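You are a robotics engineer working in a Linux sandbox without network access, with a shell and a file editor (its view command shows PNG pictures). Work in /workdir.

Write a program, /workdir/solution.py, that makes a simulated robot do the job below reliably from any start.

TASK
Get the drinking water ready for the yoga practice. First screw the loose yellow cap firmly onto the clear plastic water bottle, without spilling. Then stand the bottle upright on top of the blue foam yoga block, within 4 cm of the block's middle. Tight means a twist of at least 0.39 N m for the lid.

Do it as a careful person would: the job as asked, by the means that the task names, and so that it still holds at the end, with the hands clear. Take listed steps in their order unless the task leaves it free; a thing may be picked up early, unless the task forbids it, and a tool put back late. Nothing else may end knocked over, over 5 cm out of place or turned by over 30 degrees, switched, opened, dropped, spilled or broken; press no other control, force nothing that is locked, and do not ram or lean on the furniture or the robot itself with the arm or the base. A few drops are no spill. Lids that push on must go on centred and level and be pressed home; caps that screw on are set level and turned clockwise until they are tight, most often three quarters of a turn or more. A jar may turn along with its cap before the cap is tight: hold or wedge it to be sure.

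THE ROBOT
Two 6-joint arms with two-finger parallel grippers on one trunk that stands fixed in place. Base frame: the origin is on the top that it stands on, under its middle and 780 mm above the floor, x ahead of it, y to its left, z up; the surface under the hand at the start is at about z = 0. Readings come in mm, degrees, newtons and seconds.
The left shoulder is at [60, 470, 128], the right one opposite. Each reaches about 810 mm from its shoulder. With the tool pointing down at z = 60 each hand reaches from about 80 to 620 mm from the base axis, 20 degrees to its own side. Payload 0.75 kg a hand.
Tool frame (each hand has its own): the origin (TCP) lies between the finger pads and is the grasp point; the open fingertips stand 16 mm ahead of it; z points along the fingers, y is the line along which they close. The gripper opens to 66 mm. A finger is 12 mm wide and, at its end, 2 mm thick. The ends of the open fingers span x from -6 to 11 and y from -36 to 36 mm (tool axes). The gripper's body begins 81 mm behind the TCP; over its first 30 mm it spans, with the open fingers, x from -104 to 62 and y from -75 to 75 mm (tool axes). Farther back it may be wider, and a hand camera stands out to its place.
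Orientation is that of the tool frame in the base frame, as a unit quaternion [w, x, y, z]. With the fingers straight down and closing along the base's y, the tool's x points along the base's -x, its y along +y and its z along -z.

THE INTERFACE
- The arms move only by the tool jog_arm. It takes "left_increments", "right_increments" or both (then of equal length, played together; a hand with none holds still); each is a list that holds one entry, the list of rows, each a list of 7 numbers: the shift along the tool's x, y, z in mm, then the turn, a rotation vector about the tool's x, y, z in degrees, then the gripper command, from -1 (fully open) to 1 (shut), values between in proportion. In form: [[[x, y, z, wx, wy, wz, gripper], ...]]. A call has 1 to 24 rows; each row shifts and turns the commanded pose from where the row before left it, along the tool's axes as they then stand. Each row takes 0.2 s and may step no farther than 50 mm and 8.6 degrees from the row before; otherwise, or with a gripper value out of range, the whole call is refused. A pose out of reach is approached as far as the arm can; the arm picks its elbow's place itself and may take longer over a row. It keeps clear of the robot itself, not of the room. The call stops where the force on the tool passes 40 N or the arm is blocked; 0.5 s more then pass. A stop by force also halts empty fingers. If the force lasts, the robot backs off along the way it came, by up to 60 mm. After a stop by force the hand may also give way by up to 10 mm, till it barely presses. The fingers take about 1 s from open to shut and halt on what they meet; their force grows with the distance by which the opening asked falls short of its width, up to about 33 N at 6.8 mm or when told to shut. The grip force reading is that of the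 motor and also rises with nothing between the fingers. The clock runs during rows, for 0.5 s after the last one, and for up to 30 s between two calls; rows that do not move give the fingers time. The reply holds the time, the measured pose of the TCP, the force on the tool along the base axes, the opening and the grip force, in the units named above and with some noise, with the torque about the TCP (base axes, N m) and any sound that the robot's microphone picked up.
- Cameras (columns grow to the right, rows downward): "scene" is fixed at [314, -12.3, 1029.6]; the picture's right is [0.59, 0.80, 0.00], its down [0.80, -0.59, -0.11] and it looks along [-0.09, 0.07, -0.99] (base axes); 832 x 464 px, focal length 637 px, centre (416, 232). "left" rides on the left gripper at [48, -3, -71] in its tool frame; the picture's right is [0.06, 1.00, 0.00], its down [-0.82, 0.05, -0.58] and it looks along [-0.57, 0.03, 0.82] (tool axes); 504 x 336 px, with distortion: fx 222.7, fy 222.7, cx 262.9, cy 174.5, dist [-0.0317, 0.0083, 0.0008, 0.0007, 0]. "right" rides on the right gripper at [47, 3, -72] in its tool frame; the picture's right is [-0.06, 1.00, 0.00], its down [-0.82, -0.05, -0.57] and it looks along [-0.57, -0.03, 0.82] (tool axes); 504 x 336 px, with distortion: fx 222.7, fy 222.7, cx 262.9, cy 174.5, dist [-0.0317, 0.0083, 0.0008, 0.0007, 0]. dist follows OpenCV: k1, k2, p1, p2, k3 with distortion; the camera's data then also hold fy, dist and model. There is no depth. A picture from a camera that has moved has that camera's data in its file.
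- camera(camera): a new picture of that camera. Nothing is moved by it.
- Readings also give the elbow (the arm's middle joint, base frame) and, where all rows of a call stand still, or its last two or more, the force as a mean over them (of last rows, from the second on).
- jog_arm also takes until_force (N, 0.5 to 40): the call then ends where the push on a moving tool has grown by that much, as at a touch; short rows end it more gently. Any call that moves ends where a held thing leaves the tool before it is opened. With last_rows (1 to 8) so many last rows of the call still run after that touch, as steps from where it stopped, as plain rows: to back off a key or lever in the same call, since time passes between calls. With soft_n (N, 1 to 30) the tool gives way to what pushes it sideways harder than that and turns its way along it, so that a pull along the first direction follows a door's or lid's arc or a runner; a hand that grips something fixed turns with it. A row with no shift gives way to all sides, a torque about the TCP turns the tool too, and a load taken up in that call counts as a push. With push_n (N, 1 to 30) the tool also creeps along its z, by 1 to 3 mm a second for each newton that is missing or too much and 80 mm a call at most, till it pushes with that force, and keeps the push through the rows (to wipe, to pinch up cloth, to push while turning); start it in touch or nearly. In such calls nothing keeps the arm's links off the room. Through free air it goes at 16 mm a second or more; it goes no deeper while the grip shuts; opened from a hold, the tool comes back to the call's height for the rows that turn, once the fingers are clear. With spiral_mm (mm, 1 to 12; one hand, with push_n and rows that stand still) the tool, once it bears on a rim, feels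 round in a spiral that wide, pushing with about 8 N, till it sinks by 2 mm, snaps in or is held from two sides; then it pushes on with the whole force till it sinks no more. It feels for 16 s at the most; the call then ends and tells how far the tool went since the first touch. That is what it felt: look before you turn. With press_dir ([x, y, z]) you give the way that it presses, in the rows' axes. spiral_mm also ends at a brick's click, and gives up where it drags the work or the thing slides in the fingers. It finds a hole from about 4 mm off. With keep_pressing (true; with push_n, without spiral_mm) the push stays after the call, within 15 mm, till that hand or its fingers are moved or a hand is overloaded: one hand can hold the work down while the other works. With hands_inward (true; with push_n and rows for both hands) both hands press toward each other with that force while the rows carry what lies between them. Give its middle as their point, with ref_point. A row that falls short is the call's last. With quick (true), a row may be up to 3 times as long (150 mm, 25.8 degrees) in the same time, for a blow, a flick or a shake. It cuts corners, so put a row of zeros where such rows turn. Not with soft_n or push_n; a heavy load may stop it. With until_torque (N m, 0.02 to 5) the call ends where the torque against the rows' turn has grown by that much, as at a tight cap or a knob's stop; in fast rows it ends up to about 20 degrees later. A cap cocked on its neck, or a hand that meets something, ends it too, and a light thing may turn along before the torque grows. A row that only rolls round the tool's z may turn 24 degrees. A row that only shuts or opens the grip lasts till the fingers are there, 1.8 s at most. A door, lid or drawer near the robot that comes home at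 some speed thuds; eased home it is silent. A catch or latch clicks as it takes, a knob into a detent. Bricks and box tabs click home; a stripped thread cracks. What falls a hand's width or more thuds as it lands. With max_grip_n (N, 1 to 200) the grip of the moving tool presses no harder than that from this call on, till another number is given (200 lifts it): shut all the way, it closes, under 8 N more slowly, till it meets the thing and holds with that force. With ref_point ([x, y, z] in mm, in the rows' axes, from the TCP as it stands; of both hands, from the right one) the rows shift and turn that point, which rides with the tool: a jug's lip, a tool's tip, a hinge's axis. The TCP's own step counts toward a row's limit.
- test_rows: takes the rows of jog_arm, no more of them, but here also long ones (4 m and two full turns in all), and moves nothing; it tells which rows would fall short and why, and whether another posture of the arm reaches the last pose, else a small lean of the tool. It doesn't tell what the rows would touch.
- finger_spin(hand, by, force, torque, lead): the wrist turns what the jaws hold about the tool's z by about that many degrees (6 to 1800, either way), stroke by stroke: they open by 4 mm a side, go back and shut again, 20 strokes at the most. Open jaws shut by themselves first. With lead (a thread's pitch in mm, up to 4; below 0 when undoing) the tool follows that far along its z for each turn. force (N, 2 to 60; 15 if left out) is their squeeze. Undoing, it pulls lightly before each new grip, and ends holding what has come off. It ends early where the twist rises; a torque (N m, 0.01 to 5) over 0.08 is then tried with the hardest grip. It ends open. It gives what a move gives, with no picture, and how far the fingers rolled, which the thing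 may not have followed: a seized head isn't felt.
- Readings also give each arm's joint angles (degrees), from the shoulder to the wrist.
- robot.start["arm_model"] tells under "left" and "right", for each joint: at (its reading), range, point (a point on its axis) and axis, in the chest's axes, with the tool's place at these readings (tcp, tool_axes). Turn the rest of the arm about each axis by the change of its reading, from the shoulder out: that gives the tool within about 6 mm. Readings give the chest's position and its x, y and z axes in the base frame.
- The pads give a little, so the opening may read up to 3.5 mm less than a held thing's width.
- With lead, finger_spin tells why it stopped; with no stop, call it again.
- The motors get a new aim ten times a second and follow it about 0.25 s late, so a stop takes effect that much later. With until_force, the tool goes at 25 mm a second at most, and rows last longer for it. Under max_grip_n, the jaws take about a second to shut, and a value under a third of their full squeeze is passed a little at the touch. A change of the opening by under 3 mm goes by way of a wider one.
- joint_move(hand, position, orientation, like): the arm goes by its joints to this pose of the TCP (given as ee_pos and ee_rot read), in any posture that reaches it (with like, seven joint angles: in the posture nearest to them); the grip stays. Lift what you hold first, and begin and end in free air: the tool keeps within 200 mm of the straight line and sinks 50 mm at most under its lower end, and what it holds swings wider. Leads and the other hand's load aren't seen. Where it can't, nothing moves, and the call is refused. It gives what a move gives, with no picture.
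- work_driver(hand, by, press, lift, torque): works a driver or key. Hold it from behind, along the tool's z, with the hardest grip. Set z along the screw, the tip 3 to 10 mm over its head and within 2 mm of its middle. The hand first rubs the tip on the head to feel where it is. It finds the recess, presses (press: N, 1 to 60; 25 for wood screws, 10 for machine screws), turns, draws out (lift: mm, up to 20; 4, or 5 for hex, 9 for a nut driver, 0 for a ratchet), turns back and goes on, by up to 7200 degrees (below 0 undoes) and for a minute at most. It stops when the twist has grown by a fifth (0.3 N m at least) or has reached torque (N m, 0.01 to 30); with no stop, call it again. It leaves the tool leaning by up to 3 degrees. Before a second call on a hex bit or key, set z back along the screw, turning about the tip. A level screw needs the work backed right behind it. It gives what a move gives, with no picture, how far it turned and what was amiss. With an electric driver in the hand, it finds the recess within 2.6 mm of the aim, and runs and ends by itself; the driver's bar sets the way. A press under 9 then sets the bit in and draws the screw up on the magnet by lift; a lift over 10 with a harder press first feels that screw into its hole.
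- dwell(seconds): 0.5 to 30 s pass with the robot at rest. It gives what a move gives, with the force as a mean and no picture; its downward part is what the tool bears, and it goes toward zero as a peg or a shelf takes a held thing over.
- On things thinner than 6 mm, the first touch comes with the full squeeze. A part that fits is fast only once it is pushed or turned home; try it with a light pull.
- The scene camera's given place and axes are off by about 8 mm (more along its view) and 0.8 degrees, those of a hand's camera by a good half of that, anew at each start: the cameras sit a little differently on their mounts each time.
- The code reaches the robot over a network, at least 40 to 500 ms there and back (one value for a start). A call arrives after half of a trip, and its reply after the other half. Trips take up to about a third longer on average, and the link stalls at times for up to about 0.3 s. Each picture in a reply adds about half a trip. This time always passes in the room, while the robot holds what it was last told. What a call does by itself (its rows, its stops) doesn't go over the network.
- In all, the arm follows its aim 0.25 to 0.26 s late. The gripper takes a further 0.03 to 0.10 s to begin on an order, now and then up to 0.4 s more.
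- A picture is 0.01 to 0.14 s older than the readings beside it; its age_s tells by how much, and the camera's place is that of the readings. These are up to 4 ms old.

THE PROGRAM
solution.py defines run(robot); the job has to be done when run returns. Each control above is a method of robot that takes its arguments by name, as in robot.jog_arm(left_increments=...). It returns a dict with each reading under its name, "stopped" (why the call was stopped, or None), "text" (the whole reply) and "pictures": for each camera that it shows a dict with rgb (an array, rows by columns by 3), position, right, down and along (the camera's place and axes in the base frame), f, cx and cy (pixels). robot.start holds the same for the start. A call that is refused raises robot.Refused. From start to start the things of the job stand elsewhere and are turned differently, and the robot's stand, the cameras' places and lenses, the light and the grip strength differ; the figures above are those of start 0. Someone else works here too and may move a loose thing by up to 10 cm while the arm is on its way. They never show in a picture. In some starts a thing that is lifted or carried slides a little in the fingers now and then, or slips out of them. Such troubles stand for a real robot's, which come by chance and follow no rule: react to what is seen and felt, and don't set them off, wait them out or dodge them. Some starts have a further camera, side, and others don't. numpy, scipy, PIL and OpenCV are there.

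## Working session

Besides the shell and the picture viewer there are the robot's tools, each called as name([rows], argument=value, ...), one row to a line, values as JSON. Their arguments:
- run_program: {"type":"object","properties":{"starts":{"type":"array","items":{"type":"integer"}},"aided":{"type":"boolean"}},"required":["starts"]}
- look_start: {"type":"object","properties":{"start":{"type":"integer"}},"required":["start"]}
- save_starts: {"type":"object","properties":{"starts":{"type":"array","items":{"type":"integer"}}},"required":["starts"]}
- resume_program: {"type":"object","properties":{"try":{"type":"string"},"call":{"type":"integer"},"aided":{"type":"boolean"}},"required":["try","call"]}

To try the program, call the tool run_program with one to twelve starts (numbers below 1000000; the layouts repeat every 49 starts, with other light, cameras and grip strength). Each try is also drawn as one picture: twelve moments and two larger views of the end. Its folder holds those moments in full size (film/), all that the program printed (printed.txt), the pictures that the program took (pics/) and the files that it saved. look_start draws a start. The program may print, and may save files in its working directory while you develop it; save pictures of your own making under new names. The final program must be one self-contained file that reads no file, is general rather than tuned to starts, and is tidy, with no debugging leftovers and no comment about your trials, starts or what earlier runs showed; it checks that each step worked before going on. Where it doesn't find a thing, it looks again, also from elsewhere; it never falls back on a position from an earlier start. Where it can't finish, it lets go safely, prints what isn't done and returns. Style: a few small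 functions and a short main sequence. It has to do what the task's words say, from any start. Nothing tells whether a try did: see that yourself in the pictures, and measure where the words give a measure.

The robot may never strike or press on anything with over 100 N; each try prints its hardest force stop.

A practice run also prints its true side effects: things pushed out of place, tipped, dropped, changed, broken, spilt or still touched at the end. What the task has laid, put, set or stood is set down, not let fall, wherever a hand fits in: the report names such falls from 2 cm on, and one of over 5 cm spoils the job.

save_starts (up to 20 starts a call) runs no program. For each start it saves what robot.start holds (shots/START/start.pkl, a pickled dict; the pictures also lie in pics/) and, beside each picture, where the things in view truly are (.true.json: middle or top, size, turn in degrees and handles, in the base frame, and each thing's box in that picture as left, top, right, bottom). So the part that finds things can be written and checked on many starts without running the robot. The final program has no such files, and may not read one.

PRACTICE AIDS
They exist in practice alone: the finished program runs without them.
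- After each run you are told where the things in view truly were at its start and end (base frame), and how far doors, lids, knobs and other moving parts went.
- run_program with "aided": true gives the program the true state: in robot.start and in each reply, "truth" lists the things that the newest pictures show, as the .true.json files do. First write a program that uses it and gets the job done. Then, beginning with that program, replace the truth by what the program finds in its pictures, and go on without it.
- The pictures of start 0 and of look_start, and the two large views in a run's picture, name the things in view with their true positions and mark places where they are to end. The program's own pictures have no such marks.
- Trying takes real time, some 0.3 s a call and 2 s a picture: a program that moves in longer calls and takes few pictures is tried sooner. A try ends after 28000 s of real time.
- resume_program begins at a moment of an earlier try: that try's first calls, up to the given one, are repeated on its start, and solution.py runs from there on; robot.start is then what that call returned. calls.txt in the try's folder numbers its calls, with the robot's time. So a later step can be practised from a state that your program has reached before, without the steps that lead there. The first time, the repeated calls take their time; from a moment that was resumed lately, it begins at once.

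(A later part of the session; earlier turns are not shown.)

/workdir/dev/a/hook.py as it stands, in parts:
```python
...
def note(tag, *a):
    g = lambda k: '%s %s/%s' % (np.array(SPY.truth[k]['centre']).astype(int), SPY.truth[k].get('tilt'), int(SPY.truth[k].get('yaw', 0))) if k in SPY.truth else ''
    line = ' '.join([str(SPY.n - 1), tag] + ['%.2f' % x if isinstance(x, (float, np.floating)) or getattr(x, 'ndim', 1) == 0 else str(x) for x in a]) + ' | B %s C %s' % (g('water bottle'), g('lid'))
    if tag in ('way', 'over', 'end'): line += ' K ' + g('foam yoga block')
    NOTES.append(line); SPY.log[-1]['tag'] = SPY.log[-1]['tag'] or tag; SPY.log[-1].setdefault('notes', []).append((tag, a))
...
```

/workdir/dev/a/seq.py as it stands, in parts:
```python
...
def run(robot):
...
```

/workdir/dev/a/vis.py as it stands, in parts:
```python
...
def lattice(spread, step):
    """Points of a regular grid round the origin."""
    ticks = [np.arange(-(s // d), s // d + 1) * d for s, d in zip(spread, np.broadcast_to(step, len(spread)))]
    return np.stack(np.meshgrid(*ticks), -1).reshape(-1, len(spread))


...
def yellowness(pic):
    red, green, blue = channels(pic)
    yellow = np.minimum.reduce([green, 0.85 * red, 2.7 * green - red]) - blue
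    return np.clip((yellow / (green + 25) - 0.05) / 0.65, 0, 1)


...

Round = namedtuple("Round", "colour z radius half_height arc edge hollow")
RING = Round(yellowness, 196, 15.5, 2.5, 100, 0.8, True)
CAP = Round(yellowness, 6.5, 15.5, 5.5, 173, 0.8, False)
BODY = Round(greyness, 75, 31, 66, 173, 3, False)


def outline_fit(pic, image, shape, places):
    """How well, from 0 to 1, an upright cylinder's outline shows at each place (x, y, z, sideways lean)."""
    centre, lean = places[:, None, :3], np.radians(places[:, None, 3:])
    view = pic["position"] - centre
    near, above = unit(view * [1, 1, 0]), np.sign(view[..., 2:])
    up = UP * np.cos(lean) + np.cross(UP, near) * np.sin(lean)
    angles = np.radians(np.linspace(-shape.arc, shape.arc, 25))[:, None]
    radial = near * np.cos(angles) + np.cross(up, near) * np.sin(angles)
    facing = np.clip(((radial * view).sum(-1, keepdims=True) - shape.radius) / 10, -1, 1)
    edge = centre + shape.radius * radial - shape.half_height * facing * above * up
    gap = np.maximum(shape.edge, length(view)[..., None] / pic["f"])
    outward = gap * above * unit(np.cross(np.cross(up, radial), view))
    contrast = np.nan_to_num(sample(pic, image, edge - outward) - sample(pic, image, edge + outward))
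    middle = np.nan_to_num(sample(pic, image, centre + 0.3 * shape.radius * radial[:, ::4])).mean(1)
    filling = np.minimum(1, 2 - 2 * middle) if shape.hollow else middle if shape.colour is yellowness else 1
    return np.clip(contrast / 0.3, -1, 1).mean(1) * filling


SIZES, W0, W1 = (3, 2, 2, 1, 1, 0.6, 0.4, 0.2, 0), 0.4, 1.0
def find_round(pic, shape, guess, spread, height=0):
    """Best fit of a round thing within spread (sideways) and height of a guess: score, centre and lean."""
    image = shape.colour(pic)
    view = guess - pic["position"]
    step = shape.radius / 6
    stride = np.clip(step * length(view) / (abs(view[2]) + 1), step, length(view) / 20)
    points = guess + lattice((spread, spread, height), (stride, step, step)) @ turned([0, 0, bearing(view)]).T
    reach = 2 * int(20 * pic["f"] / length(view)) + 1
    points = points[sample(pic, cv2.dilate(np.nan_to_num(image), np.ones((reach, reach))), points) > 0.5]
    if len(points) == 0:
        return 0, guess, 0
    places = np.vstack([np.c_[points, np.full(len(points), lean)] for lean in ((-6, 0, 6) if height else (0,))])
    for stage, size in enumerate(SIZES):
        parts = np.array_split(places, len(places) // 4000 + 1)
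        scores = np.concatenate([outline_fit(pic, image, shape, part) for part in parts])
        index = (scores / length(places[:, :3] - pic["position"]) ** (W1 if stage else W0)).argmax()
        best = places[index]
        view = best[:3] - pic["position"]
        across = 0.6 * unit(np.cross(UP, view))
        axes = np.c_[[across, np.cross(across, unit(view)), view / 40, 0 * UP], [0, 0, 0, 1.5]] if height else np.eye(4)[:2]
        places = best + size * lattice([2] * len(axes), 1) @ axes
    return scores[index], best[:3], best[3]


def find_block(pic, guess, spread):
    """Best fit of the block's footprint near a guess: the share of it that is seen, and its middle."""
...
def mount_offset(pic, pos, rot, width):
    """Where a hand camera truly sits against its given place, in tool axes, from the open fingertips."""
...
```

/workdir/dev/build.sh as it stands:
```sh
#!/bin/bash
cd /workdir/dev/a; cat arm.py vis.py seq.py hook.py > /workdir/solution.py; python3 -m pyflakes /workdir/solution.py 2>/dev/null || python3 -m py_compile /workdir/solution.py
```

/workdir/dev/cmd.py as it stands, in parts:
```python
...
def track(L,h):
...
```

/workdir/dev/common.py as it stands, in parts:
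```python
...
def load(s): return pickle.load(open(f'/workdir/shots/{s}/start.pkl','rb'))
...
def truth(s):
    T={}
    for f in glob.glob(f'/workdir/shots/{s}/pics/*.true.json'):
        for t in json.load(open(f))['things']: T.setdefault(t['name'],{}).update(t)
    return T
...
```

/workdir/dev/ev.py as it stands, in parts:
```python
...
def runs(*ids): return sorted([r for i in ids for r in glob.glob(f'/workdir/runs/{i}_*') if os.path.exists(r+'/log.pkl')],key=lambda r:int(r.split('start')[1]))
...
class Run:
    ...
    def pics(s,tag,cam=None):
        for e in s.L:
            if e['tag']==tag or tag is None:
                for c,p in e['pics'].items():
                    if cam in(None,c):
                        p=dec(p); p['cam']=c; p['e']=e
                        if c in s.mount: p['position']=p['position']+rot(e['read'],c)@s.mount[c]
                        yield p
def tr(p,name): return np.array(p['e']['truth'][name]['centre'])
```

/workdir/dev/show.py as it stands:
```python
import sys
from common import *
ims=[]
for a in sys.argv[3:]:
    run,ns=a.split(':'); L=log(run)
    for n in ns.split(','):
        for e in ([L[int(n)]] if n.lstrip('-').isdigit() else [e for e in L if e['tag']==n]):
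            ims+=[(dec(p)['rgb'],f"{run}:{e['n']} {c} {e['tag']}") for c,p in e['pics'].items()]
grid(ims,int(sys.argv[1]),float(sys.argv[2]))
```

View /workdir/dev/m.png

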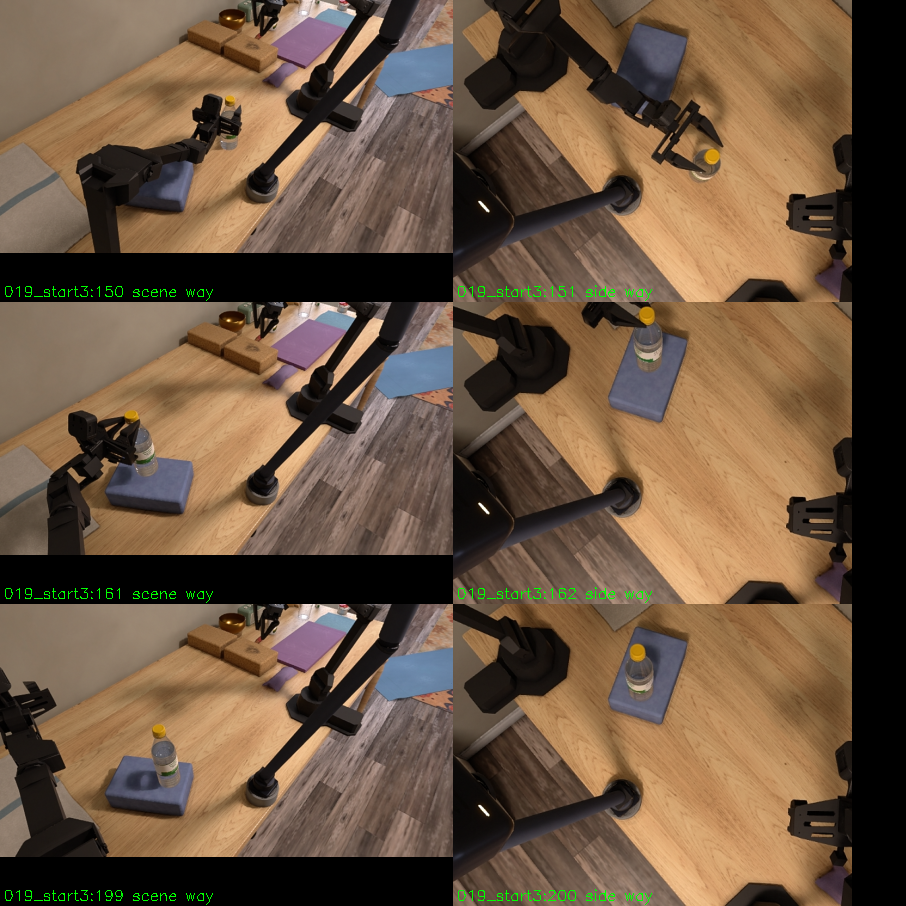

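```bash
cd /workdir/dev; cat ev.py; cat common.py | head -50; cat t4.py
```

```text
from common import *
import time,os
exec(open('/workdir/dev/a/arm.py').read()+open('/workdir/dev/a/vis.py').read())
np.set_printoptions(precision=1,suppress=True,linewidth=220)
def runs(*ids): return sorted([r for i in ids for r in glob.glob(f'/workdir/runs/{i}_*') if os.path.exists(r+'/log.pkl')],key=lambda r:int(r.split('start')[1]))
def rot(read,h): return Rotation.from_quat(np.roll(read[h+'_ee_rot'],-1)).as_matrix()
class Run:
        s.path=path; s.start=int(path.split('start')[1]); s.L=pickle.load(open(path+'/log.pkl','rb'))
        f=path+'/mount.pkl'
        if not os.path.exists(f):
            e=s.L[0]; pickle.dump({h:mount_offset(dec(e['pics'][h]),np.array(e['read'][h+'_ee_pos']),rot(e['read'],h),e['read'][h+'_width']) for h in('left','right')},open(f,'wb'))
        s.mount=pickle.load(open(f,'rb'))
    def pics(s,tag,cam=None):
        for e in s.L:
            if e['tag']==tag or tag is None:
                for c,p in e['pics'].items():
                    if cam in(None,c):
                        p=dec(p); p['cam']=c; p['e']=e
                        if c in s.mount: p['position']=p['position']+rot(e['read'],c)@s.mount[c]
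                        yield p
def tr(p,name): return np.array(p['e']['truth'][name]['centre'])
import pickle, json, glob, numpy as np, cv2
from scipy.spatial.transform import Rotation as Rot
def load(s): return pickle.load(open(f'/workdir/shots/{s}/start.pkl','rb'))
def things(s,cam):
    return {t['name']:t for t in json.load(open(f'/workdir/shots/{s}/pics/000_{cam}.true.json'))['things']}
def truth(s):
    T={}
    for f in glob.glob(f'/workdir/shots/{s}/pics/*.true.json'):
        for t in json.load(open(f))['things']: T.setdefault(t['name'],{}).update(t)
    return T
def pic(run,name):
    p=json.load(open(f'{run}/pics/{name}.json')); p['rgb']=cv2.imread(f'{run}/pics/{name}.png')[:,:,::-1].copy()
    for k in ['position','right','down','along']: p[k]=np.array(p[k],float)
    return p
def axes(p): return np.array([p['right'],p['down'],p['along']],float).T
def proj(p,X,R=None,t=None):
    R=axes(p) if R is None else R; t=p['position'] if t is None else t
    c=(np.asarray(X,float)-t)@R
    x,y=c[...,0]/c[...,2],c[...,1]/c[...,2]
    k1,k2,p1,p2,k3=p.get('dist',[0]*5)
    r2=x*x+y*y; g=1+k1*r2+k2*r2*r2+k3*r2**3
    return np.stack([p['cx']+p['f']*(x*g+2*p1*x*y+p2*(r2+2*x*x)),p['cy']+p.get('fy',p['f'])*(y*g+p1*(r2+2*y*y)+2*p2*x*y)],-1)
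def log(run): return pickle.load(open(glob.glob(f'/workdir/runs/{run}*')[0]+'/log.pkl','rb'))
def dec(p): return dict(p,rgb=cv2.imdecode(p['rgb'],1))
def grid(ims,cols,scale=1,out='/workdir/dev/m.png',size=(504,336)):
    W,H=int(size[0]*scale),int(size[1]*scale); o=[]
    for im,tag in ims:
        if im.ndim==2: im=np.repeat(np.clip(im,0,255).astype(np.uint8)[...,None],3,2)
        k=min(W/im.shape[1],H/im.shape[0]); im=cv2.resize(im[:,:,::-1],None,fx=k,fy=k,interpolation=cv2.INTER_AREA if k<1 else cv2.INTER_CUBIC)
        c=np.zeros((H,W,3),np.uint8); c[:im.shape[0],:im.shape[1]]=im[:H,:W]; cv2.putText(c,str(tag),(3,H-6),0,0.5,(0,255,0),1); o.append(c)
    while len(o)%cols: o.append(np.zeros_like(o[0]))
    cv2.imwrite(out,np.vstack([np.hstack(o[i:i+cols]) for i in range(0,len(o),cols)]))
from ev import *
import ev,sys
for a in sys.argv[1:]: exec(a,ev.__dict__)
from multiprocessing import Pool
def one(path):
    r=Run(path); out={'ring':'','body':'','block':''}
    for p in r.pics('lookout'):
        for k,name,sh in(('ring','water bottle',ev.RING),('body','water bottle',ev.BODY),('block','foam yoga block',None)):
            s,x=find_round(p,sh,np.array([320.,-70,sh.z]),280)[:2] if sh else find_block(p,np.array([300.,170]),280); d=length(x[:2]-tr(p,name)[:2])
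            out[k]+=f" {p['cam'][:2]}{d:3.0f}/{s*100:2.0f}{'*' if d>60 and s>0 else ' '}"
    return f"{r.start:2d} {out['ring']:41s}|{out['body']:41s}|{out['block']}"
t=time.time(); print('\n'.join(Pool(2).map(one,runs('014','015')))); print(time.time()-t)
```

```bash
cd /workdir/dev; export OMP_NUM_THREADS=1; cat > t7.py <<'E'
from ev import *
import ev,sys
for a in sys.argv[2:]: exec(a,ev.__dict__)
for path in runs(*sys.argv[1].split(',')):
    r=Run(path); print(r.start)
    for tag,sh,name in(('cap',ev.CAP,'lid'),('top',ev.RING,'water bottle')):
        for p in r.pics(tag,'right'):
            T=np.r_[tr(p,name)[:2],sh.z]; t=time.time()
            s,x,l=find_round(p,sh,T,20,20); s0,x0,_=find_round(p,sh,T,20)
            print(' ',tag,p['e']['n'],'tcp z',p['e']['read']['right_ee_pos'][2],'3D %.2f'%s,x-T,'lean %.1f'%l,'| flat %.2f'%s0,(x0-T)[:2],'%.1fs'%(time.time()-t))
E
python3 t7.py 019
```

```text
0
  cap 81 tcp z 169.6 3D 0.96 [2.8 3.9 7. ] lean -11.4 | flat 0.94 [3.5 3.5] 0.5s
  cap 84 tcp z 50.3 3D 0.94 [ 0.4  3.6 -1.3] lean 5.4 | flat 0.89 [0.2 4. ] 0.5s
  cap 88 tcp z 29.2 3D 0.72 [ 0.8  2.7 -2.6] lean 10.8 | flat 0.66 [-0.2  4.1] 0.4s
  cap 96 tcp z 30.5 3D 0.76 [ 1.   3.2 -2.9] lean 4.5 | flat 0.69 [-0.   4.5] 0.5s
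2
  cap 85 tcp z 169.0 3D 0.93 [4.7 1.5 5.4] lean -0.9 | flat 0.94 [3.8 1.9] 0.5s
  cap 91 tcp z 51.1 3D 0.84 [-0.9  1.9 -3.1] lean -0.9 | flat 0.79 [0.5 2. ] 0.5s
  cap 95 tcp z 31.2 3D 0.84 [-1.5  2.5 -2.5] lean 7.5 | flat 0.79 [-0.1  2.4] 0.5s
  cap 97 tcp z 29.9 3D 0.85 [-1.4  2.8 -2.8] lean 15.3 | flat 0.76 [0.  2.8] 0.5s
  top 106 tcp z 276.2 3D 0.79 [ 0.1  2.2 11.9] lean -3.0 | flat 0.74 [-0.6  2.7] 0.3s
  top 114 tcp z 253.7 3D 0.98 [-0.3  0.8  9.2] lean 10.2 | flat 0.93 [0.6 1.2] 0.4s
  top 120 tcp z 246.1 3D 0.97 [-0.4  1.1  7.8] lean 17.7 | flat 0.94 [0.2 1. ] 0.5s
3
  cap 74 tcp z 171.4 3D 0.95 [-13.6  11.5   5.2] lean -5.7 | flat 0.95 [-12.8  10.3] 0.4s
  cap 81 tcp z 51.4 3D 0.86 [-4.1  1.  -6.4] lean 18.6 | flat 0.65 [-6.8  5. ] 0.4s
  cap 85 tcp z 30.3 3D 0.75 [-3.6  2.  -2.4] lean -4.5 | flat 0.67 [-3.9  2.9] 0.4s
  cap 93 tcp z 31.0 3D 0.80 [-4.2  2.8 -0. ] lean -0.6 | flat 0.80 [-4.3  2.8] 0.5s
  top 104 tcp z 276.0 3D 0.95 [-7.7  4.8  9.5] lean 14.7 | flat 0.94 [-7.7  3.9] 0.4s
  top 108 tcp z 255.4 3D 0.96 [-7.7  2.9  9.1] lean -8.7 | flat 0.77 [-8.2  2.7] 0.3s
  top 116 tcp z 244.5 3D 0.93 [-6.7  2.4  8.5] lean 12.9 | flat 0.61 [-7.2  2.2] 0.3s
```

```bash
cd /workdir/dev; python3 show.py 3 1 019_start2:106,120,128 019_start3:104,116,124
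```

```text
(no output)
```

View /workdir/dev/m.png

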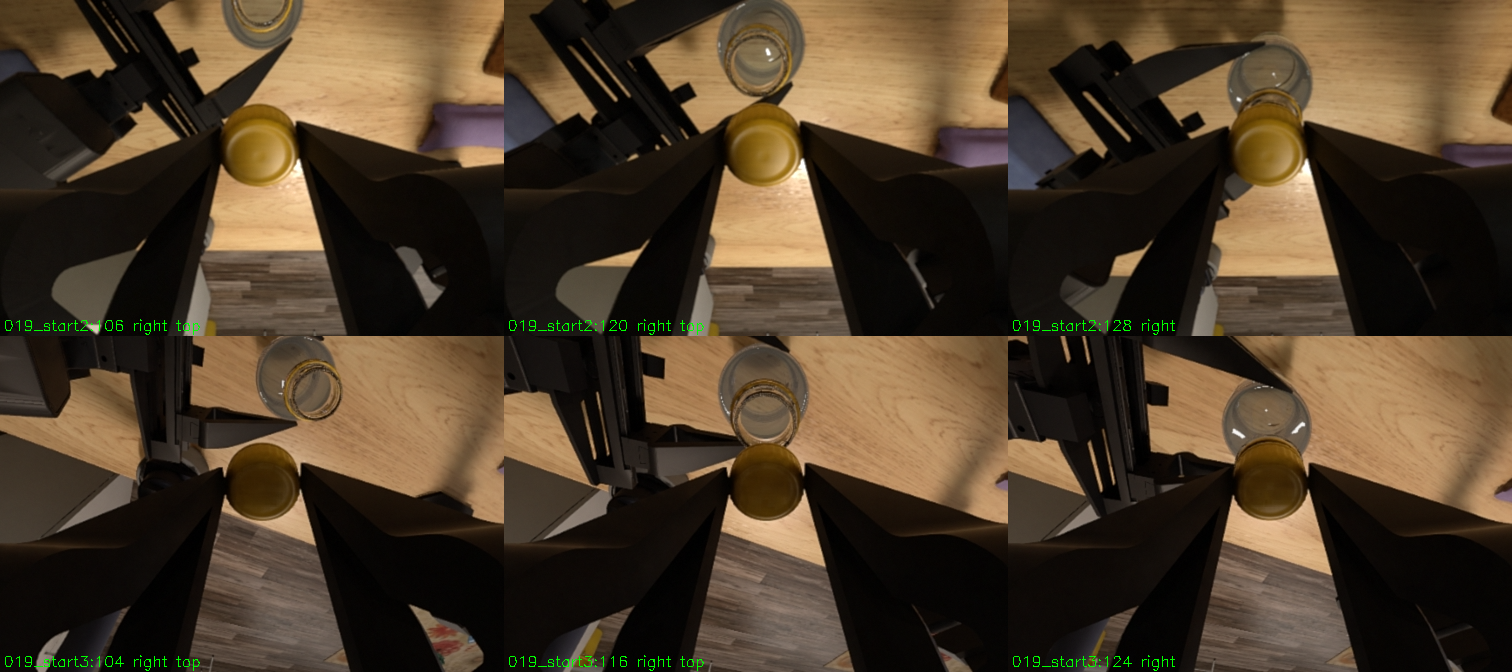

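```bash
cd /workdir/dev; python3 - <<'E'
from cmd import *
E
cp cmd.py cm.py; rm cmd.py; python3 - <<'E'
import sys; sys.path.insert(0,'/workdir/dev')
from cm import *
for run,a,b in(('019_start2',126,147),('019_start3',122,141)):
    L=pickle.load(open(f'/workdir/runs/{run}/log.pkl','rb'))
    for e,p,r,m,mr in track(L,'right'):
        if a<=e['n']<=b:
            R_=e['read']; T=L[e['n']+1]['truth']
            print(e['n'],m,'c-m',p-m,(r*mr.inv()).as_rotvec(degrees=True),'F',np.array(R_['right_contact_force']),'M',R_['right_moment'],'L',R_['left_moment'][2],'q7',R_['right_joint angles'][6],T['lid']['yaw'],T['water bottle']['yaw'],(e['extra'].get('stopped') or '')[:12])
    print(L[135 if run[-1]=='2' else 131]['text'][:900])
E
```

```text
126 [ 381.1 -160.2  235.5] c-m [-3.4 -1.1 19.1] [ 0.3 -0.7 -0. ] F [ 1.1  0.9 -1.1] M [0.21, -0.2, 0.06] L 0.08 q7 -141.0 -74.0 124.0 
127 [ 381.2 -160.1  235. ] c-m [-3.8 -1.5 22.1] [ 0.6 -1.1 -0.1] F [6.6 4.9 2. ] M [-0.04, -0.01, -0.01] L 0.02 q7 -141.0 -74.0 124.0 
130 [ 381.3 -160.8  222.3] c-m [0. 0. 0.] [0. 0. 0.] F [ 9.8  9.2 11.9] M [-0.4, 0.45, 0.01] L -0.07 q7 -140.7 -74.0 124.0 stopped in r
133 [ 382.  -161.2  220.5] c-m [-0.7  0.4  1.8] [-0.7  1.2 -0.7] F [ 4.9  6.  11.5] M [-0.54, 0.0, 0.04] L 0.01 q7 2.8 142.0 124.0 
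135 [ 381.4 -161.6  218.4] c-m [0. 0. 0.] [0. 0. 0.] F [-6.1 -4.3 -5.8] M [0.21, -0.23, -0.48] L 0.38 q7 114.8 31.0 125.0 stopped in r
137 [ 381.1 -161.7  218.4] c-m [0.3 0.1 0. ] [ 0.3 -0.  -3.2] F [-7.4 -8.6 -9. ] M [0.32, -0.33, 0.33] L -0.19 q7 114.6 30.0 125.0 
139 [ 380.9 -161.7  218.4] c-m [0.5 0.1 0. ] [ 0.6  0.  -4.4] F [ 2.  -0.2  1.6] M [-0.12, 0.13, 0.63] L -0.47 q7 116.5 29.0 125.0 
141 [ 380.6 -161.5  218.4] c-m [ 0.8 -0.1  0. ] [ 0.6  0.1 -4.7] F [-1.9 -0.7 -2. ] M [-0.17, -0.13, 0.56] L -0.44 q7 119.2 27.0 125.0 
143 [ 380.4 -161.4  218.3] c-m [ 1.  -0.2  0.1] [ 0.6  0.1 -5.1] F [2.1 0.5 0.9] M [-0.08, -0.15, 0.74] L -0.61 q7 121.9 25.0 125.0 
145 [ 380.  -161.3  218.2] c-m [ 1.4 -0.3  0.2] [ 0.2 -0.1  0.2] F [-3.9 -1.1 -4.9] M [0.16, -0.03, -0.52] L 0.37 q7 117.1 29.0 129.0 
146 [ 380.7 -161.5  218.3] c-m [ 0.7 -0.1  0.1] [ 0.4  0.1 -2. ] F [6.1 6.7 6. ] M [-0.26, 0.19, -0.03] L -0.02 q7 114.9 29.0 129.0 
147 [ 379.5 -162.7  271.2] c-m [ 2.   0.8 -2.8] [ 0.1  0.3 -2. ] F [-12.  -11.4  -9.4] M [0.17, -0.18, -0.01] L -0.02 q7 114.6 29.0 129.0 
t: 142.7
left_ee_pos: [394.2, -147.0, 150.7]
left_ee_rot: [0.599, 0.334, 0.615, -0.389]
left_contact_force: [0.2, -2.4, 1.8]
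left_moment: [0.39, 0.1, 0.38]
left_width: 55.5
left_finger_force: 27.5
left_joint angles: [61.6, 43.0, 0.0, 79.2, 0.4, -33.3, 4.0]
left_elbow: [177.2, 252.5, 308.3]
right_ee_pos: [381.4, -161.6, 218.4]
right_ee_rot: [0.024, 0.574, 0.818, 0.026]
right_contact_force: [-6.1, -4.3, -5.8]
right_moment: [0.21, -0.23, -0.48]
right_width: 30.0
right_finger_force: 29.2
right_joint angles: [44.8, 14.7, 0.0, 72.5, -2.2, 89.4, 114.8]
right_elbow: [154.7, -374.9, 402.9]
right joints allow a turn about the tool's z of: [60.0, -280.0]
chest position: [-0.1, -0.0, 128.1]
chest axes: [[1.0, 0.0, 0.0], [0.0, 1.0, 0.0], [0.0, 0.0, 1.0]]
stopped in row 20 (right hand): the torque grew by the amount asked; the commanded pose is now the measured one
122 [193.8 -82.1 240.5] c-m [ 0.1 -4.7  1.3] [-2.3  0.8  0.2] F [ 4.2 13.6 23.7] M [-0.25, -0.05, 0.0] L 0.02 q7 -143.3 176.0 -104.0 
123 [193.2 -83.9 238.3] c-m [ 0.4 -3.9  1.1] [-2.2  0.8  0.2] F [ 0.6 -0.5  4.4] M [0.42, -0.16, -0.09] L -0.01 q7 -143.4 177.0 -104.0 
126 [193.9 -83.9 233.9] c-m [-0.3 -3.9  5.5] [-2.6  0.8  0.2] F [ 3.5 19.  23.5] M [-0.26, -0.24, 0.0] L 0.0 q7 -143.6 178.0 -98.0 
129 [192.1 -85.8 231.9] c-m [ 1.5 -2.   7.5] [-2.1  0.1 -0.4] F [ 1.3 12.8 21.3] M [-0.24, 0.33, 0.09] L -0.09 q7 -0.3 35.0 -98.0 
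131 [191.9 -83.8 230.2] c-m [0. 0. 0.] [0. 0. 0.] F [-2.  -6.2 -6.2] M [0.21, -0.09, -0.32] L 0.24 q7 108.0 -72.0 -95.0 stopped in r
133 [191.9 -83.9 230.2] c-m [0.  0.1 0. ] [-0.1  0.  -2.9] F [1.3 1.4 4.2] M [-0.09, 0.09, 0.35] L -0.24 q7 108.2 -72.0 -95.0 
135 [191.8 -83.7 230.2] c-m [ 0.1 -0.1  0. ] [-0.2  0.2 -4. ] F [-0.6 -4.5 -2.2] M [0.33, -0.19, 0.6] L -0.44 q7 110.1 -74.0 -95.0 
137 [191.5 -83.7 230.2] c-m [ 0.4 -0.1  0. ] [-0.2  0.1 -4.2] F [-0.3 -2.2 -1.4] M [0.08, -0.06, 0.65] L -0.48 q7 112.9 -76.0 -96.0 
139 [191.7 -83.9 230.2] c-m [0.2 0.1 0. ] [ 0.1 -0.2  1. ] F [-0.1  4.2  2.6] M [-0.4, 0.14, -0.62] L 0.42 q7 108.1 -71.0 -92.0 
140 [191.9 -84.6 230.5] c-m [ 0.   0.8 -0.3] [ 0.1 -0.  -1.5] F [-2.8 -8.1 -6.3] M [0.31, -0.13, -0.01] L 0.06 q7 105.6 -71.0 -92.0 
141 [191.7 -86.1 281.9] c-m [ 0.2  2.2 -1.7] [-0.2  0.2 -1.8] F [ -5.7 -15.8 -10.2] M [0.27, -0.18, -0.02] L 0.03 q7 105.9 -71.0 -92.0 
t: 181.0
left_ee_pos: [190.2, -77.6, 155.8]
left_ee_rot: [0.57, 0.448, 0.536, -0.434]
left_contact_force: [-0.9, -2.5, 1.1]
left_moment: [0.22, 0.14, 0.24]
left_width: 54.4
left_finger_force: 25.5
left_joint angles: [76.3, 22.8, 0.0, 117.4, -1.0, -51.6, -2.0]
left_elbow: [101.5, 304.9, 379.9]
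right_ee_pos: [191.9, -83.8, 230.2]
right_ee_rot: [-0.036, 0.332, 0.943, 0.004]
right_contact_force: [-2.0, -6.2, -6.2]
right_moment: [0.21, -0.09, -0.32]
right_width: 30.4
right_finger_force: 33.1
right_joint angles: [69.1, 9.2, 0.0, 77.9, 4.1, 92.5, 108.0]
right_elbow: [98.0, -370.6, 415.0]
right joints allow a turn about the tool's z of: [60.0, -280.0]
chest position: [0.0, 0.1, 128.0]
chest axes: [[1.0, 0.0, 0.0], [0.0, 1.0, 0.0], [0.0, 0.0, 1.0]]
stopped in row 20 (right hand): the torque grew by the amount asked; the commanded pose is now the measured one
```

```bash
cd /workdir/dev; python3 show.py 3 1 019_start2:58,154,158,168 019_start3:148,153
```

```text
(no output)
```

View /workdir/dev/m.png

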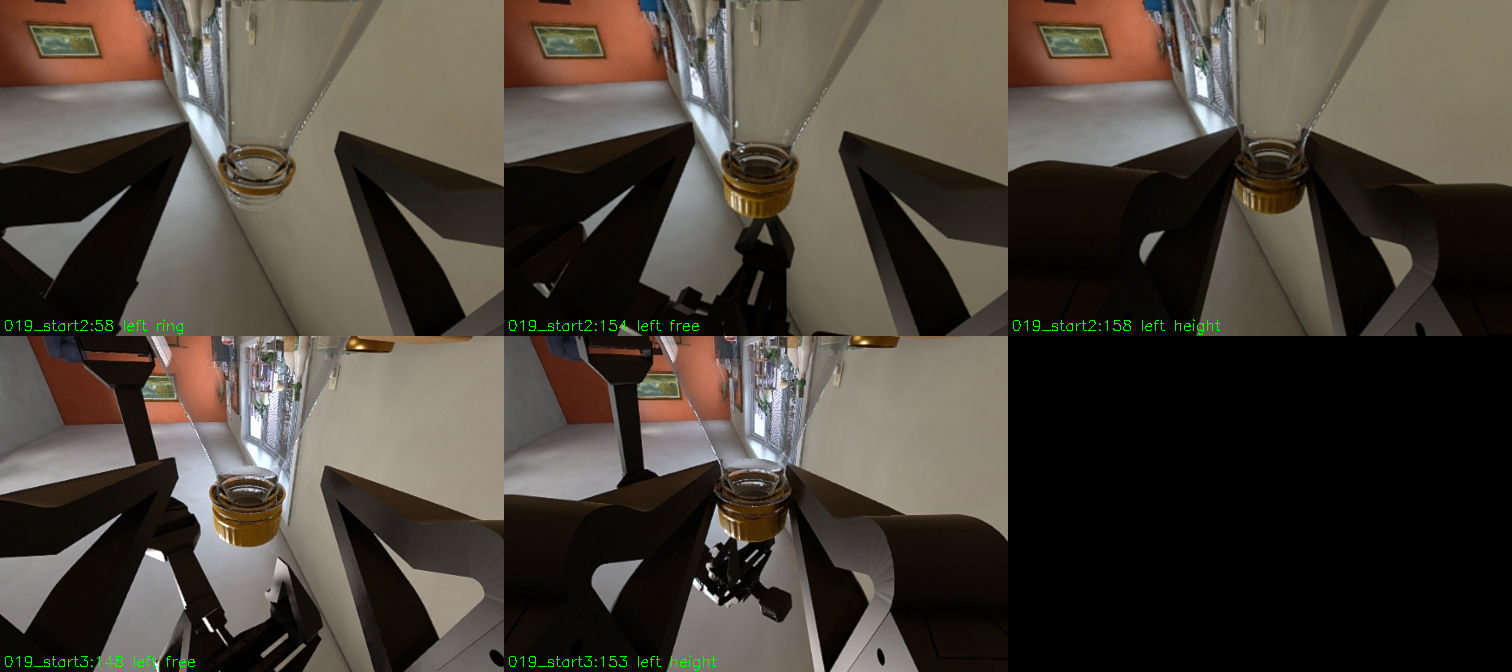

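```bash
cd /workdir/dev; python3 - <<'E'
from common import *
import os,collections
D=collections.defaultdict(list)
for s in sorted(map(int,os.listdir('/workdir/shots'))):
    for k,t in truth(s).items():
        if 'centre' in t: D[k].append(list(t['centre'])+list(t.get('size',[0,0,0]))[:3])
for k,v in D.items():
    try:
        v=np.array(v,float); print(k,len(v),v.min(0),v.max(0))
    except Exception as e: print(k,len(v),v[0])
E
```

```text
water bottle 40 [ 163. -266.  107.   64.   64.  213.] [477. 117. 107.  64.  64. 213.]
foam yoga block 40 [110.  32.  38. 228. 150.  76.] [447. 334.  38. 228. 150.  76.]
lid 39 [ 230. -250.    7.   32.   32.   13.] [ 280. -150.    7.   32.   32.   13.]
left prop table drawer 1 [ 322.   88. -117.    0.    0.    0.] [ 322.   88. -117.    0.    0.    0.]
flaxseed eye pillow 6 [ 226. -625.   12.    0.    0.    0.] [ 276. -525.   12.    0.    0.    0.]
cork yoga block 4 [ 420. -650.   38.  228.  150.   76.] [ 470. -550.   38.  228.  150.   76.]
hand towel 13 [491. 470.   3.   0.   0.   0.] [541. 570.   3.   0.   0.   0.]
```

```bash
cd /workdir/dev; cp -r a a_old1; cat > a/arm.py <<'E'
"""Screws the yellow cap onto the water bottle and stands the bottle on the yoga block.

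The left hand, held level, carries and steadies the bottle; the right hand, pointing down, handles the cap.
Lengths are in mm, angles in degrees, places in the base frame.
"""
from collections import namedtuple

import cv2
import numpy as np
from scipy.ndimage import map_coordinates
from scipy.spatial.transform import Rotation

UP = np.array([0.0, 0.0, 1.0])
SHOULDER = {"left": np.array([60.0, 470.0]), "right": np.array([60.0, -470.0])}
WORK_AREA = np.array([300.0, -100.0])
BLOCK_AREA = np.array([300.0, 170.0])
CAP_REST = np.array([296.0, -360.0])
OPEN = 66
NECK_Z = 198
BLOCK_Z = 76
STILL = [0] * 6


class Failed(Exception):
    """A step did not work."""


def length(v):
    return np.linalg.norm(v, axis=-1)


def unit(v):
    return v / length(v)[..., None]


def bearing(v):
    return np.degrees(np.arctan2(v[1], v[0]))


def toward(angle):
    return np.array([np.cos(np.radians(angle)), np.sin(np.radians(angle))])


def turned(rotvec):
    return Rotation.from_rotvec(rotvec, degrees=True).as_matrix()


def tool(yaw, pitch):
    """Tool axes for a heading and a pitch (0 is level, 90 straight down)."""
    return turned([0, 0, yaw]) @ turned([0, 90 + pitch, 0])


def level(place):
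    """Level axes for the left hand; near its shoulder they turn, to keep the elbow from swinging back."""
    away = place[:2] - SHOULDER["left"]
    return tool(bearing(away) - np.clip((400 - length(away)) / 3, 0, 50), 0)


class Arm:
    """One arm, steered by its readings. lean is the hand's measured tilt against them, in the arm's own axes."""

    def __init__(self, robot, side, readings):
        self.robot, self.side, self.readings = robot, side, readings
        self.shoulder, self.opening, self.lean = SHOULDER[side], OPEN, np.zeros(3)
        self.mount = mount_offset(readings["pictures"][side], self.pos, self.rot, self.read("width"))

    def read(self, name):
        return np.array(self.readings[f"{self.side}_{name}"])

    @property
    def pos(self):
        return self.read("ee_pos")

    @property
    def rot(self):
        return Rotation.from_quat(np.roll(self.read("ee_rot"), -1)).as_matrix()

    @property
    def roll(self):
        return self.read("joint angles")[6]

    @property
    def holding(self):
        return self.opening == 0 and self.read("width") > 18

    @property
    def tilt(self):
        return turned(turned([0, 0, self.heading(self.pos)]) @ self.lean)

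    def heading(self, place):
        return bearing(place[:2] - self.shoulder)

    def out(self, heading, reach, z):
        return np.r_[self.shoulder + reach * toward(heading), z]

    def turn_to(self, rot):
        return Rotation.from_matrix(rot @ (self.tilt @ self.rot).T).as_rotvec(degrees=True)

    def jog(self, rows, **options):
        rows = [[*map(float, row), 1 - 2 * self.opening / OPEN] for row in rows]
        for i in range(0, len(rows), 24):
            reply = self.robot.jog_arm(**{f"{self.side}_increments": [rows[i:i + 24]]}, **options)
            self.readings.update(reply)
            if reply["stopped"]:
                return reply["stopped"]

    def shift(self, delta, turn=(0, 0, 0), pace=30):
        """Shifts and turns the hand, both in base axes, by at most pace mm a row."""
        n = int(max(length(delta) / pace, length(turn) / min(7, pace / 3))) + 1
        step, twist = np.divide(delta, n), np.divide(turn, n)
        axes = [turned(twist * i) @ self.rot for i in range(n)]
        stopped = self.jog([[*step @ a, *twist @ a] for a in axes])
        if stopped:
            raise Failed(stopped)

    def move(self, pos, rot, within=1.5, pace=30):
        """Goes to a pose, and corrects what the soft joints leave over."""
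        for _ in range(7):
            delta, turn = pos - self.pos, self.turn_to(rot)
            if length(delta) < within and length(turn) < max(1, within / 2):
                return
            self.shift(delta, turn, pace)

    def descend(self, pos, rot):
        """Comes down to a pose, or till the hand bears on something, with no turning back: joint friction would
        then push it aside."""
        heights = [np.inf] * 3 + [self.pos[2]]
        for _ in range(40):
            delta = pos - self.pos
            if delta[2] > -1.5 or (heights[-4] - heights[-1] < 3 and self.read("contact_force")[2] > 7):
                return
            self.shift(np.r_[delta[:2], max(delta[2], -7)], self.turn_to(rot), pace=4)
            heights.append(self.pos[2])

    def roll_to(self, angle):
        """Turns the last joint to an angle."""
        turn = angle - self.roll
        n = int(abs(turn) / 20) + 1
        self.jog([[0, 0, 0, 0, 0, turn / n]] * n)

    def grip(self, opening):
        self.opening = opening
        self.jog([STILL] * 2)
        return self.read("width")

    def look(self):
        """A picture from the hand, with the camera's place put right."""
        pic = dict(self.robot.camera(camera=self.side)["pictures"][self.side])
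        pic["position"] = self.pos + self.tilt @ (pic["position"] - self.pos + self.rot @ self.mount)
        pic.update({axis: self.tilt @ pic[axis] for axis in ("right", "down", "along")})
        return pic
E
python3 - <<'E'
s=open('/workdir/dev/a/vis.py').read()
s=s.replace('''Round = namedtuple("Round", "colour z radius half_height arc edge hollow")
RING = Round(yellowness, 196, 15.5, 2.5, 100, 0.8, True)
CAP = Round(yellowness, 6.5, 15.5, 5.5, 173, 0.8, False)
BODY = Round(greyness, 75, 31, 66, 173, 3, False)
''','''Round = namedtuple("Round", "colour z radius half_height arc edge filling")
RING = Round(yellowness, 201, 15.5, 2.5, 100, 0.8, (2, 0))
CAP = Round(yellowness, 6.5, 15.5, 5.5, 173, 0.8, (0, 1))
HEAD = Round(yellowness, 208, 15.5, 8, 100, 0.8, (0.7, 1.5))
BODY = Round(greyness, 75, 31, 66, 173, 3, (1, 1))
''')
s=s.replace('''    filling = np.minimum(1, 2 - 2 * middle) if shape.hollow else middle if shape.colour is yellowness else 1
    return np.clip(contrast / 0.3, -1, 1).mean(1) * filling
''','''    return np.clip(contrast / 0.3, -1, 1).mean(1) * np.minimum(1, np.interp(middle, (0, 1), shape.filling))
''')
s=s.replace('''SIZES, W0, W1 = (3, 2, 2, 1, 1, 0.6, 0.4, 0.2, 0), 0.4, 1.0
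''','').replace('enumerate(SIZES)','enumerate((3, 2, 2, 1, 1, 0.6, 0.4, 0.2, 0))').replace('(W1 if stage else W0)','(1 if stage else 0.4)')
open('/workdir/dev/a/vis.py','w').write(s)
E
cat > a/seq.py <<'E'


def swing_level(left):
    """Takes the left hand aside by its joints, as rows would flip the wrist on the way."""
    quat = np.roll(Rotation.from_matrix(tool(0, 0)).as_quat(), 1)
    left.readings.update(left.robot.joint_move(hand="left", position=left.out(0, 400, 380).tolist(),
                                               orientation=quat.tolist(), like=[0, -20, 0, 110, 0, 0, 0]))


def park(left):
    """Lifts the open left hand clear of the bottle and takes it aside."""
    heading, reach = left.heading(left.pos), length(left.pos[:2] - left.shoulder)
    for place in (left.out(heading, min(reach, 660), 380), left.out(0, 400, 380)):
        left.move(place, level(place), within=15)


def lookout(right, heading=52):
    """Draws the right hand back to where it overlooks the table and hides little of it."""
    right.move(right.out(heading, 260, 380), tool(heading, 75), within=15, pace=45)


def views(right):
    """Pictures from the fixed cameras, again and again with the right arm elsewhere, and from that hand."""
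    for heading in (52, 10, 75, 30):
        for name in ("scene", "side"):
            if name in right.robot.start["pictures"]:
                yield right.robot.camera(camera=name)["pictures"][name]
        lookout(right, heading)
        yield right.look()


def survey(right, name, shape, least):
    """Rough place of a thing on the table."""
    for pic in views(right):
        if shape is None:
            score, place = find_block(pic, BLOCK_AREA, 280)
        else:
            score, place, _ = find_round(pic, shape, np.r_[WORK_AREA, shape.z], 320)
        note('survey', name, score, place)
        if score > least:
            return place[:2]
    raise Failed(f"the {name} was not found")


def face_neck(left, mark, neck, back, spread, within):
    """Lines the open left hand up with the neck, a given way before it, by a yellow mark on it: ring or cap."""
    above = (mark.z - NECK_Z) * UP
    for _ in range(4):
        axes, before = level(neck), neck
        left.move(neck - back * axes[:, 2], axes, within=within / 2, pace=10 + back / 5)
        score, centre, lean = find_round(left.look(), mark, neck + above, spread, min(spread, 35))
        note('ring' if mark is RING else 'head', back, score, centre - above, 'lean', lean, 'rel', (centre - above - left.pos) @ axes)
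        if score < 0.6:
            raise Failed("the left hand does not see the bottle's neck")
        neck = centre - above
        if back > 0 and mark is RING:
            left.lean[0] -= lean / 3
        if length((neck - before) @ axes * [0.5, 1, 0.5]) < within:
            break
    return neck


def reach_neck(left, mark, neck):
    """Brings the open left fingers round the neck from afar."""
    for back, spread, within in ((150, 130, 20), (70, 110, 6), (35, 25, 4), (0, 15, 3)):
        neck = face_neck(left, mark, neck, back, spread, within)
    return neck


def mark_height(left, mark):
    """Height of the held bottle's yellow mark above the left TCP."""
    pic, heights = left.look(), np.arange(-30, 25, 0.5)
    places = np.c_[left.pos + np.outer(heights, UP), 0 * heights]
    scores = outline_fit(pic, yellowness(pic), mark._replace(arc=50), places)
    note('height', heights[scores.argmax()], scores.max(), left.pos, left.read('width'), left.read('contact_force')[2])
    return heights[scores.argmax()]


def grip_neck(left):
    if not 18 < left.grip(0) < 34:
        raise Failed("the left fingers missed the neck")


def carry(left, mark, goal):
    """Takes the held bottle to a place in short stages, upward first. False where it slips on the way."""
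    held, stage = mark_height(left, mark), 4
    for _ in range(60):
        ahead = goal - left.pos
        if length(ahead) < 5:
            return True
        stage = 4 if ahead[2] > 5 else min(20, stage + 3)
        ahead[:2] *= 0 if ahead[2] > 5 else min(1, stage / length(ahead[:2]))
        ahead[2] = np.clip(ahead[2], -10, 10)
        left.shift(ahead, left.turn_to(level(left.pos + ahead)), pace=7)
        if not left.holding or mark_height(left, mark) < held - 8:
            return False
    return False


def set_down(left):
    """Lowers the bottle, if it is still held, till it stands, and lets go."""
    if left.holding:
        left.descend(np.r_[left.pos[:2], NECK_Z - 50], level(left.pos))
    left.look(); note('down', left.pos, left.read('contact_force')[2])
    left.grip(OPEN)


def way_to_spot(bottle, cap, block):
    """Shortest way for the bottle to a spot that both hands reach well and that leaves room round the cap."""
    spots = bottle + lattice([280, 280], 5)
    path = bottle + np.linspace(0.2, 1, 5)[:, None, None] * (spots - bottle)
    reach = np.maximum(0, [length(spots - SHOULDER["right"]) - 440, length(spots - SHOULDER["left"]) - 710]).sum(0)
    crowding = np.maximum(0, [140 - length(spots - cap), 190 - length(spots), 75 - length(path - cap).min(0),
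                              175 - length(path - block).min(0)]).sum(0)
    return spots[(length(spots - bottle) + 10 * reach + 20 * crowding).argmin()] - bottle


def bring_bottle(left, right, cap, block):
    """Carries the open bottle to a good spot, just clear of the table. Ends with open fingers round its neck."""
    neck = reach_neck(left, RING, np.r_[survey(right, "bottle", BODY, 0.5), NECK_Z])
    for _ in range(6):
        bottle = survey(right, "bottle", BODY, 0.4)
        way = way_to_spot(bottle, cap, block)
        note('spot', way)
        if length(way) < 20:
            return neck, bottle
        grip_neck(left)
        carry(left, RING, left.pos + np.r_[way, 14])
        set_down(left)
        neck = face_neck(left, RING, np.r_[left.pos[:2], neck[2]], 35, 30, 4)
        neck = face_neck(left, RING, neck, 0, 15, 3)
    raise Failed("the bottle keeps slipping")


def steady(left, neck):
    """Holds the bottle down by its shoulder, clear of the right hand."""
    left.descend(neck - 40 * UP, level(neck))
    if not 38 < left.grip(0) < 62:
        raise Failed("the left fingers missed the bottle")
    left.shift(-12 * UP)
    note('steady', left.pos, left.read('width'), left.read('contact_force'))


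def see(right, name, shape, place, spread):
    score, place, _ = find_round(right.look(), shape, place, spread)
    note(name, score, place, right.pos)
    if score < 0.55:
        raise Failed(f"the right hand does not see the {name}")
    return place


def pick_cap(right, cap, bottle):
    """Finds the cap from two heights, which also gives the hand's tilt, and takes it from above."""
    cap = np.r_[cap, CAP.z]
    roll = np.clip((right.heading(cap) - bearing(cap[:2] - bottle) + 180) % 360 - 180, -140, 140)
    axes = tool(right.heading(cap) - roll, 90)
    right.move(cap + 270 * UP, tool(right.heading(cap), 90), within=15)
    right.roll_to(roll)
    right.move(cap + 165 * UP, axes, within=3)
    high = see(right, "cap", CAP, cap, 130)
    if length(high[:2] - bottle) < 105:
        raise Failed("the cap lies too near the bottle")
    if length(high - cap) > 25:
        right.move(high + 165 * UP, axes, within=3)
        high = see(right, "cap", CAP, high, 25)
    right.move(high + 55 * UP, axes, within=3)
    cap = see(right, "cap", CAP, high, 18)
    slope = np.degrees((high - cap) / 110) @ turned([0, 0, right.heading(cap)])
    right.lean += [-slope[1], slope[0], 0]
    note('lean', right.lean)
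    right.grip(50)
    right.descend(cap + 34 * UP, axes)
    cap = see(right, "cap", CAP, cap, 12)
    right.descend(cap + 18 * UP, axes)
    right.jog([STILL] * 12, push_n=3)
    note('touch', right.pos, right.read('contact_force'))
    width = right.grip(0)
    note('capgrip', right.pos, width)
    if not 26 < width < 35:
        raise Failed("the right fingers missed the cap")
    right.move(np.r_[cap[:2], 40], axes, within=8, pace=10)
    right.move(np.r_[CAP_REST, 40], tool(right.heading(CAP_REST) - roll, 90), within=10, pace=15)
    right.look(); note('rest', right.pos, right.read('width'))


def seat_cap(right, bottle):
    """Lines the held cap up with the neck and feels it onto the rim."""
    if not right.holding:
        raise Failed("the cap slipped out of the fingers")
    right.roll_to(-150)
    right.move(np.r_[right.pos[:2], 290], tool(right.heading(right.pos) + 150, 90), within=15)
    ring = np.r_[bottle, RING.z]
    axes = tool(right.heading(ring) + 150, 90)
    for aside, above, spread in ((25, 80, 60), (30, 60, 15)):
        right.move(ring - aside * axes[:, 0] + above * UP, axes, within=2, pace=20)
        ring = see(right, "neck", RING, ring, spread)
    right.move(ring + 60 * UP, axes, within=2, pace=10)
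    right.descend(ring + 40 * UP, axes)
    right.look(); note('above', right.pos, right.read('contact_force'))
    right.jog([STILL] * 8, push_n=8, spiral_mm=5)
    right.look(); LEFT.look(); note('seated', right.pos, right.read('width'))


def screw_cap(left, right):
    """Turns the cap till both wrists feel it tight, taking a new grip where the wrist runs out."""
    height, total, twist, peak = right.pos[2], 0, 0, 0
    for _ in range(25):
        if right.roll > 155:
            if right.pos[2] > height - 1.5:
                raise Failed("the cap does not take the thread")
            right.grip(46)
            right.roll_to(0)
            right.grip(0)
        angle = right.roll
        if abs(twist) < 0.2:
            right.jog([[0, 0, 0, 0, 0, 6]] * int(min(24, (165 - angle) / 6)), until_torque=0.2, push_n=5)
        else:
            right.jog([[0, 0, 0, 0, 0, 3]])
        total += right.roll - angle
        twist = (right.read("moment")[2] - left.read("moment")[2]) / 2
        peak = max(peak, twist)
        right.look(); note('turn', total, right.pos, right.read('moment')[2], left.read('moment')[2], right.read('width'), left.read('width'))
        if peak > 0.4 and total < 170:
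            right.roll_to(-170)
            raise Failed("the cap is cocked on the neck")
        if peak > 0.6:
            break
    right.grip(50)
    if peak < 0.48:
        raise Failed("the cap does not get tight")


def let_go(left, right):
    """Puts down whatever the hands hold and draws both back."""
    right.move(np.r_[right.pos[:2], 300], right.tilt @ right.rot, within=15, pace=15)
    right.roll_to(0)
    if right.holding:
        axes = tool(right.heading(CAP_REST), 90)
        for z in (300, 50):
            right.move(np.r_[CAP_REST, z], axes, within=10)
        right.descend(np.r_[CAP_REST, 0], axes)
        right.grip(OPEN)
        right.shift(100 * UP)
    right.grip(OPEN)
    lookout(right)
    set_down(left)
    park(left)


def close_bottle(left, right):
    bottle, cap = survey(right, "bottle", BODY, 0.6), survey(right, "cap", CAP, 0.7)
    block = survey(right, "block", None, 0.45)
    if length(way_to_spot(bottle, cap, block)) > 20:
        _, bottle = bring_bottle(left, right, cap, block)
        park(left)
    pick_cap(right, cap, bottle)
    neck, bottle = bring_bottle(left, right, CAP_REST, block)
    steady(left, neck)
    seat_cap(right, bottle)
    screw_cap(left, right)


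def see_both(right, top, spread):
    """Places of the capped bottle and of the block's middle, both taken from one picture."""
    for pic in views(right):
        cap_score, cap, _ = find_round(pic, CAP, top, spread)
        block_score, block = find_block(pic, BLOCK_AREA, 280)
        note('way', cap_score, cap, block_score, block)
        if cap_score > 0.55 and block_score > 0.1:
            return cap[:2], block
    raise Failed("the bottle and the block were not seen together")


def stand_on_block(left, right):
    bottle, block = see_both(right, np.r_[WORK_AREA, 211], 320)
    reach_neck(left, HEAD, np.r_[bottle, NECK_Z])
    grip_neck(left)
    way, start = block - bottle, left.pos
    lift = BLOCK_Z + 16
    carry(left, HEAD, start + np.r_[way * max(0, 1 - 190 / length(way)), 14])
    carry(left, HEAD, start + np.r_[way, lift])
    for _ in range(3):
        bottle, block = see_both(right, np.r_[left.pos[:2], 211 + lift], 80)
        note('over', left.pos, block - bottle)
        if length(block - bottle) < 12:
            break
        carry(left, HEAD, np.r_[left.pos[:2] + block - bottle, start[2] + lift])
    set_down(left)
    left.look(); note('free')
    park(left)
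    bottle, block = see_both(right, np.r_[block, 211 + BLOCK_Z], 80)
    note('end', block - bottle)


def attempt(step, left, right):
    """Runs a step, and begins it anew from free hands where it fails."""
    for _ in range(3):
        try:
            return step(left, right) or True
        except Failed as error:
            print(f"{step.__name__}: {error}"); note('FAILED', str(error))
        finally:
            let_go(left, right)


def run(robot):
    global LEFT
    readings = dict(robot.start)
    left, right = Arm(robot, "left", readings), Arm(robot, "right", readings)
    LEFT = left
    lookout(right)
    swing_level(left)
    if not attempt(close_bottle, left, right):
        print("Not done: the cap is not on tight, and the bottle is not on the block.")
    elif not attempt(stand_on_block, left, right):
        print("Not done: the closed bottle does not stand in the middle of the block.")
E
./build.sh
```

```text
(no output)
```

run_program(starts=[0,1,3], aided=true)

```text
start 0: the program ran to its end; ended at 354 s after 329 calls; force stops 0; side effects: none; picture: runs/020_start0/film.png
truly, at the start (base frame, mm): water bottle middle [303.0, -24.0, 107.0], turned 123.0 degrees; foam yoga block middle [409.0, 196.0, 38.0], turned -73.0 degrees; lid middle [280.0, -150.0, 7.0], turned -90.0 degrees
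truly, at the end (base frame, mm): water bottle middle [411.0, 183.0, 183.0], turned 148.0 degrees; foam yoga block middle [409.0, 196.0, 38.0], turned -73.0 degrees; lid middle [411.0, 183.0, 286.0], turned -55.0 degrees; hand towel middle [541.0, 570.0, 3.0]

start 1: the program ran to its end; ended at 267 s after 277 calls; force stops 0; side effects: none; picture: runs/020_start1/film.png
truly, at the start (base frame, mm): water bottle middle [319.0, 6.0, 107.0], turned -167.0 degrees; foam yoga block middle [175.0, 215.0, 38.0], turned 77.0 degrees; lid middle [280.0, -200.0, 7.0], turned -90.0 degrees
truly, at the end (base frame, mm): water bottle middle [181.0, 217.0, 183.0], turned 146.0 degrees; foam yoga block middle [175.0, 215.0, 38.0], turned 77.0 degrees; lid middle [181.0, 217.0, 286.0], turned -101.0 degrees; hand towel middle [541.0, 520.0, 3.0]
close_bottle: the left hand does not see the bottle's neck

start 3: the program ran to its end; ended at 333 s after 255 calls; force stops 0; side effects: none; picture: runs/020_start3/film.png
truly, at the start (base frame, mm): water bottle middle [224.0, -5.0, 107.0], turned -99.0 degrees; foam yoga block middle [270.0, 208.0, 38.0], turned -149.0 degrees; lid middle [280.0, -200.0, 7.0], turned -90.0 degrees; left prop table drawer middle [322.0, 88.0, -117.0], slid to 0.0 (shut 0.0, open 705.0)
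truly, at the end (base frame, mm): water bottle middle [281.0, 218.0, 183.0], turned -96.0 degrees; foam yoga block middle [270.0, 208.0, 38.0], turned -149.0 degrees; lid middle [281.0, 218.0, 286.0], turned -65.0 degrees; hand towel middle [541.0, 520.0, 3.0]
truly, parts that move: left prop table drawer slides from 0 (shut) to 705 (open) mm: 0 at the start, 0 to 0 on the way, 0 at the end
```

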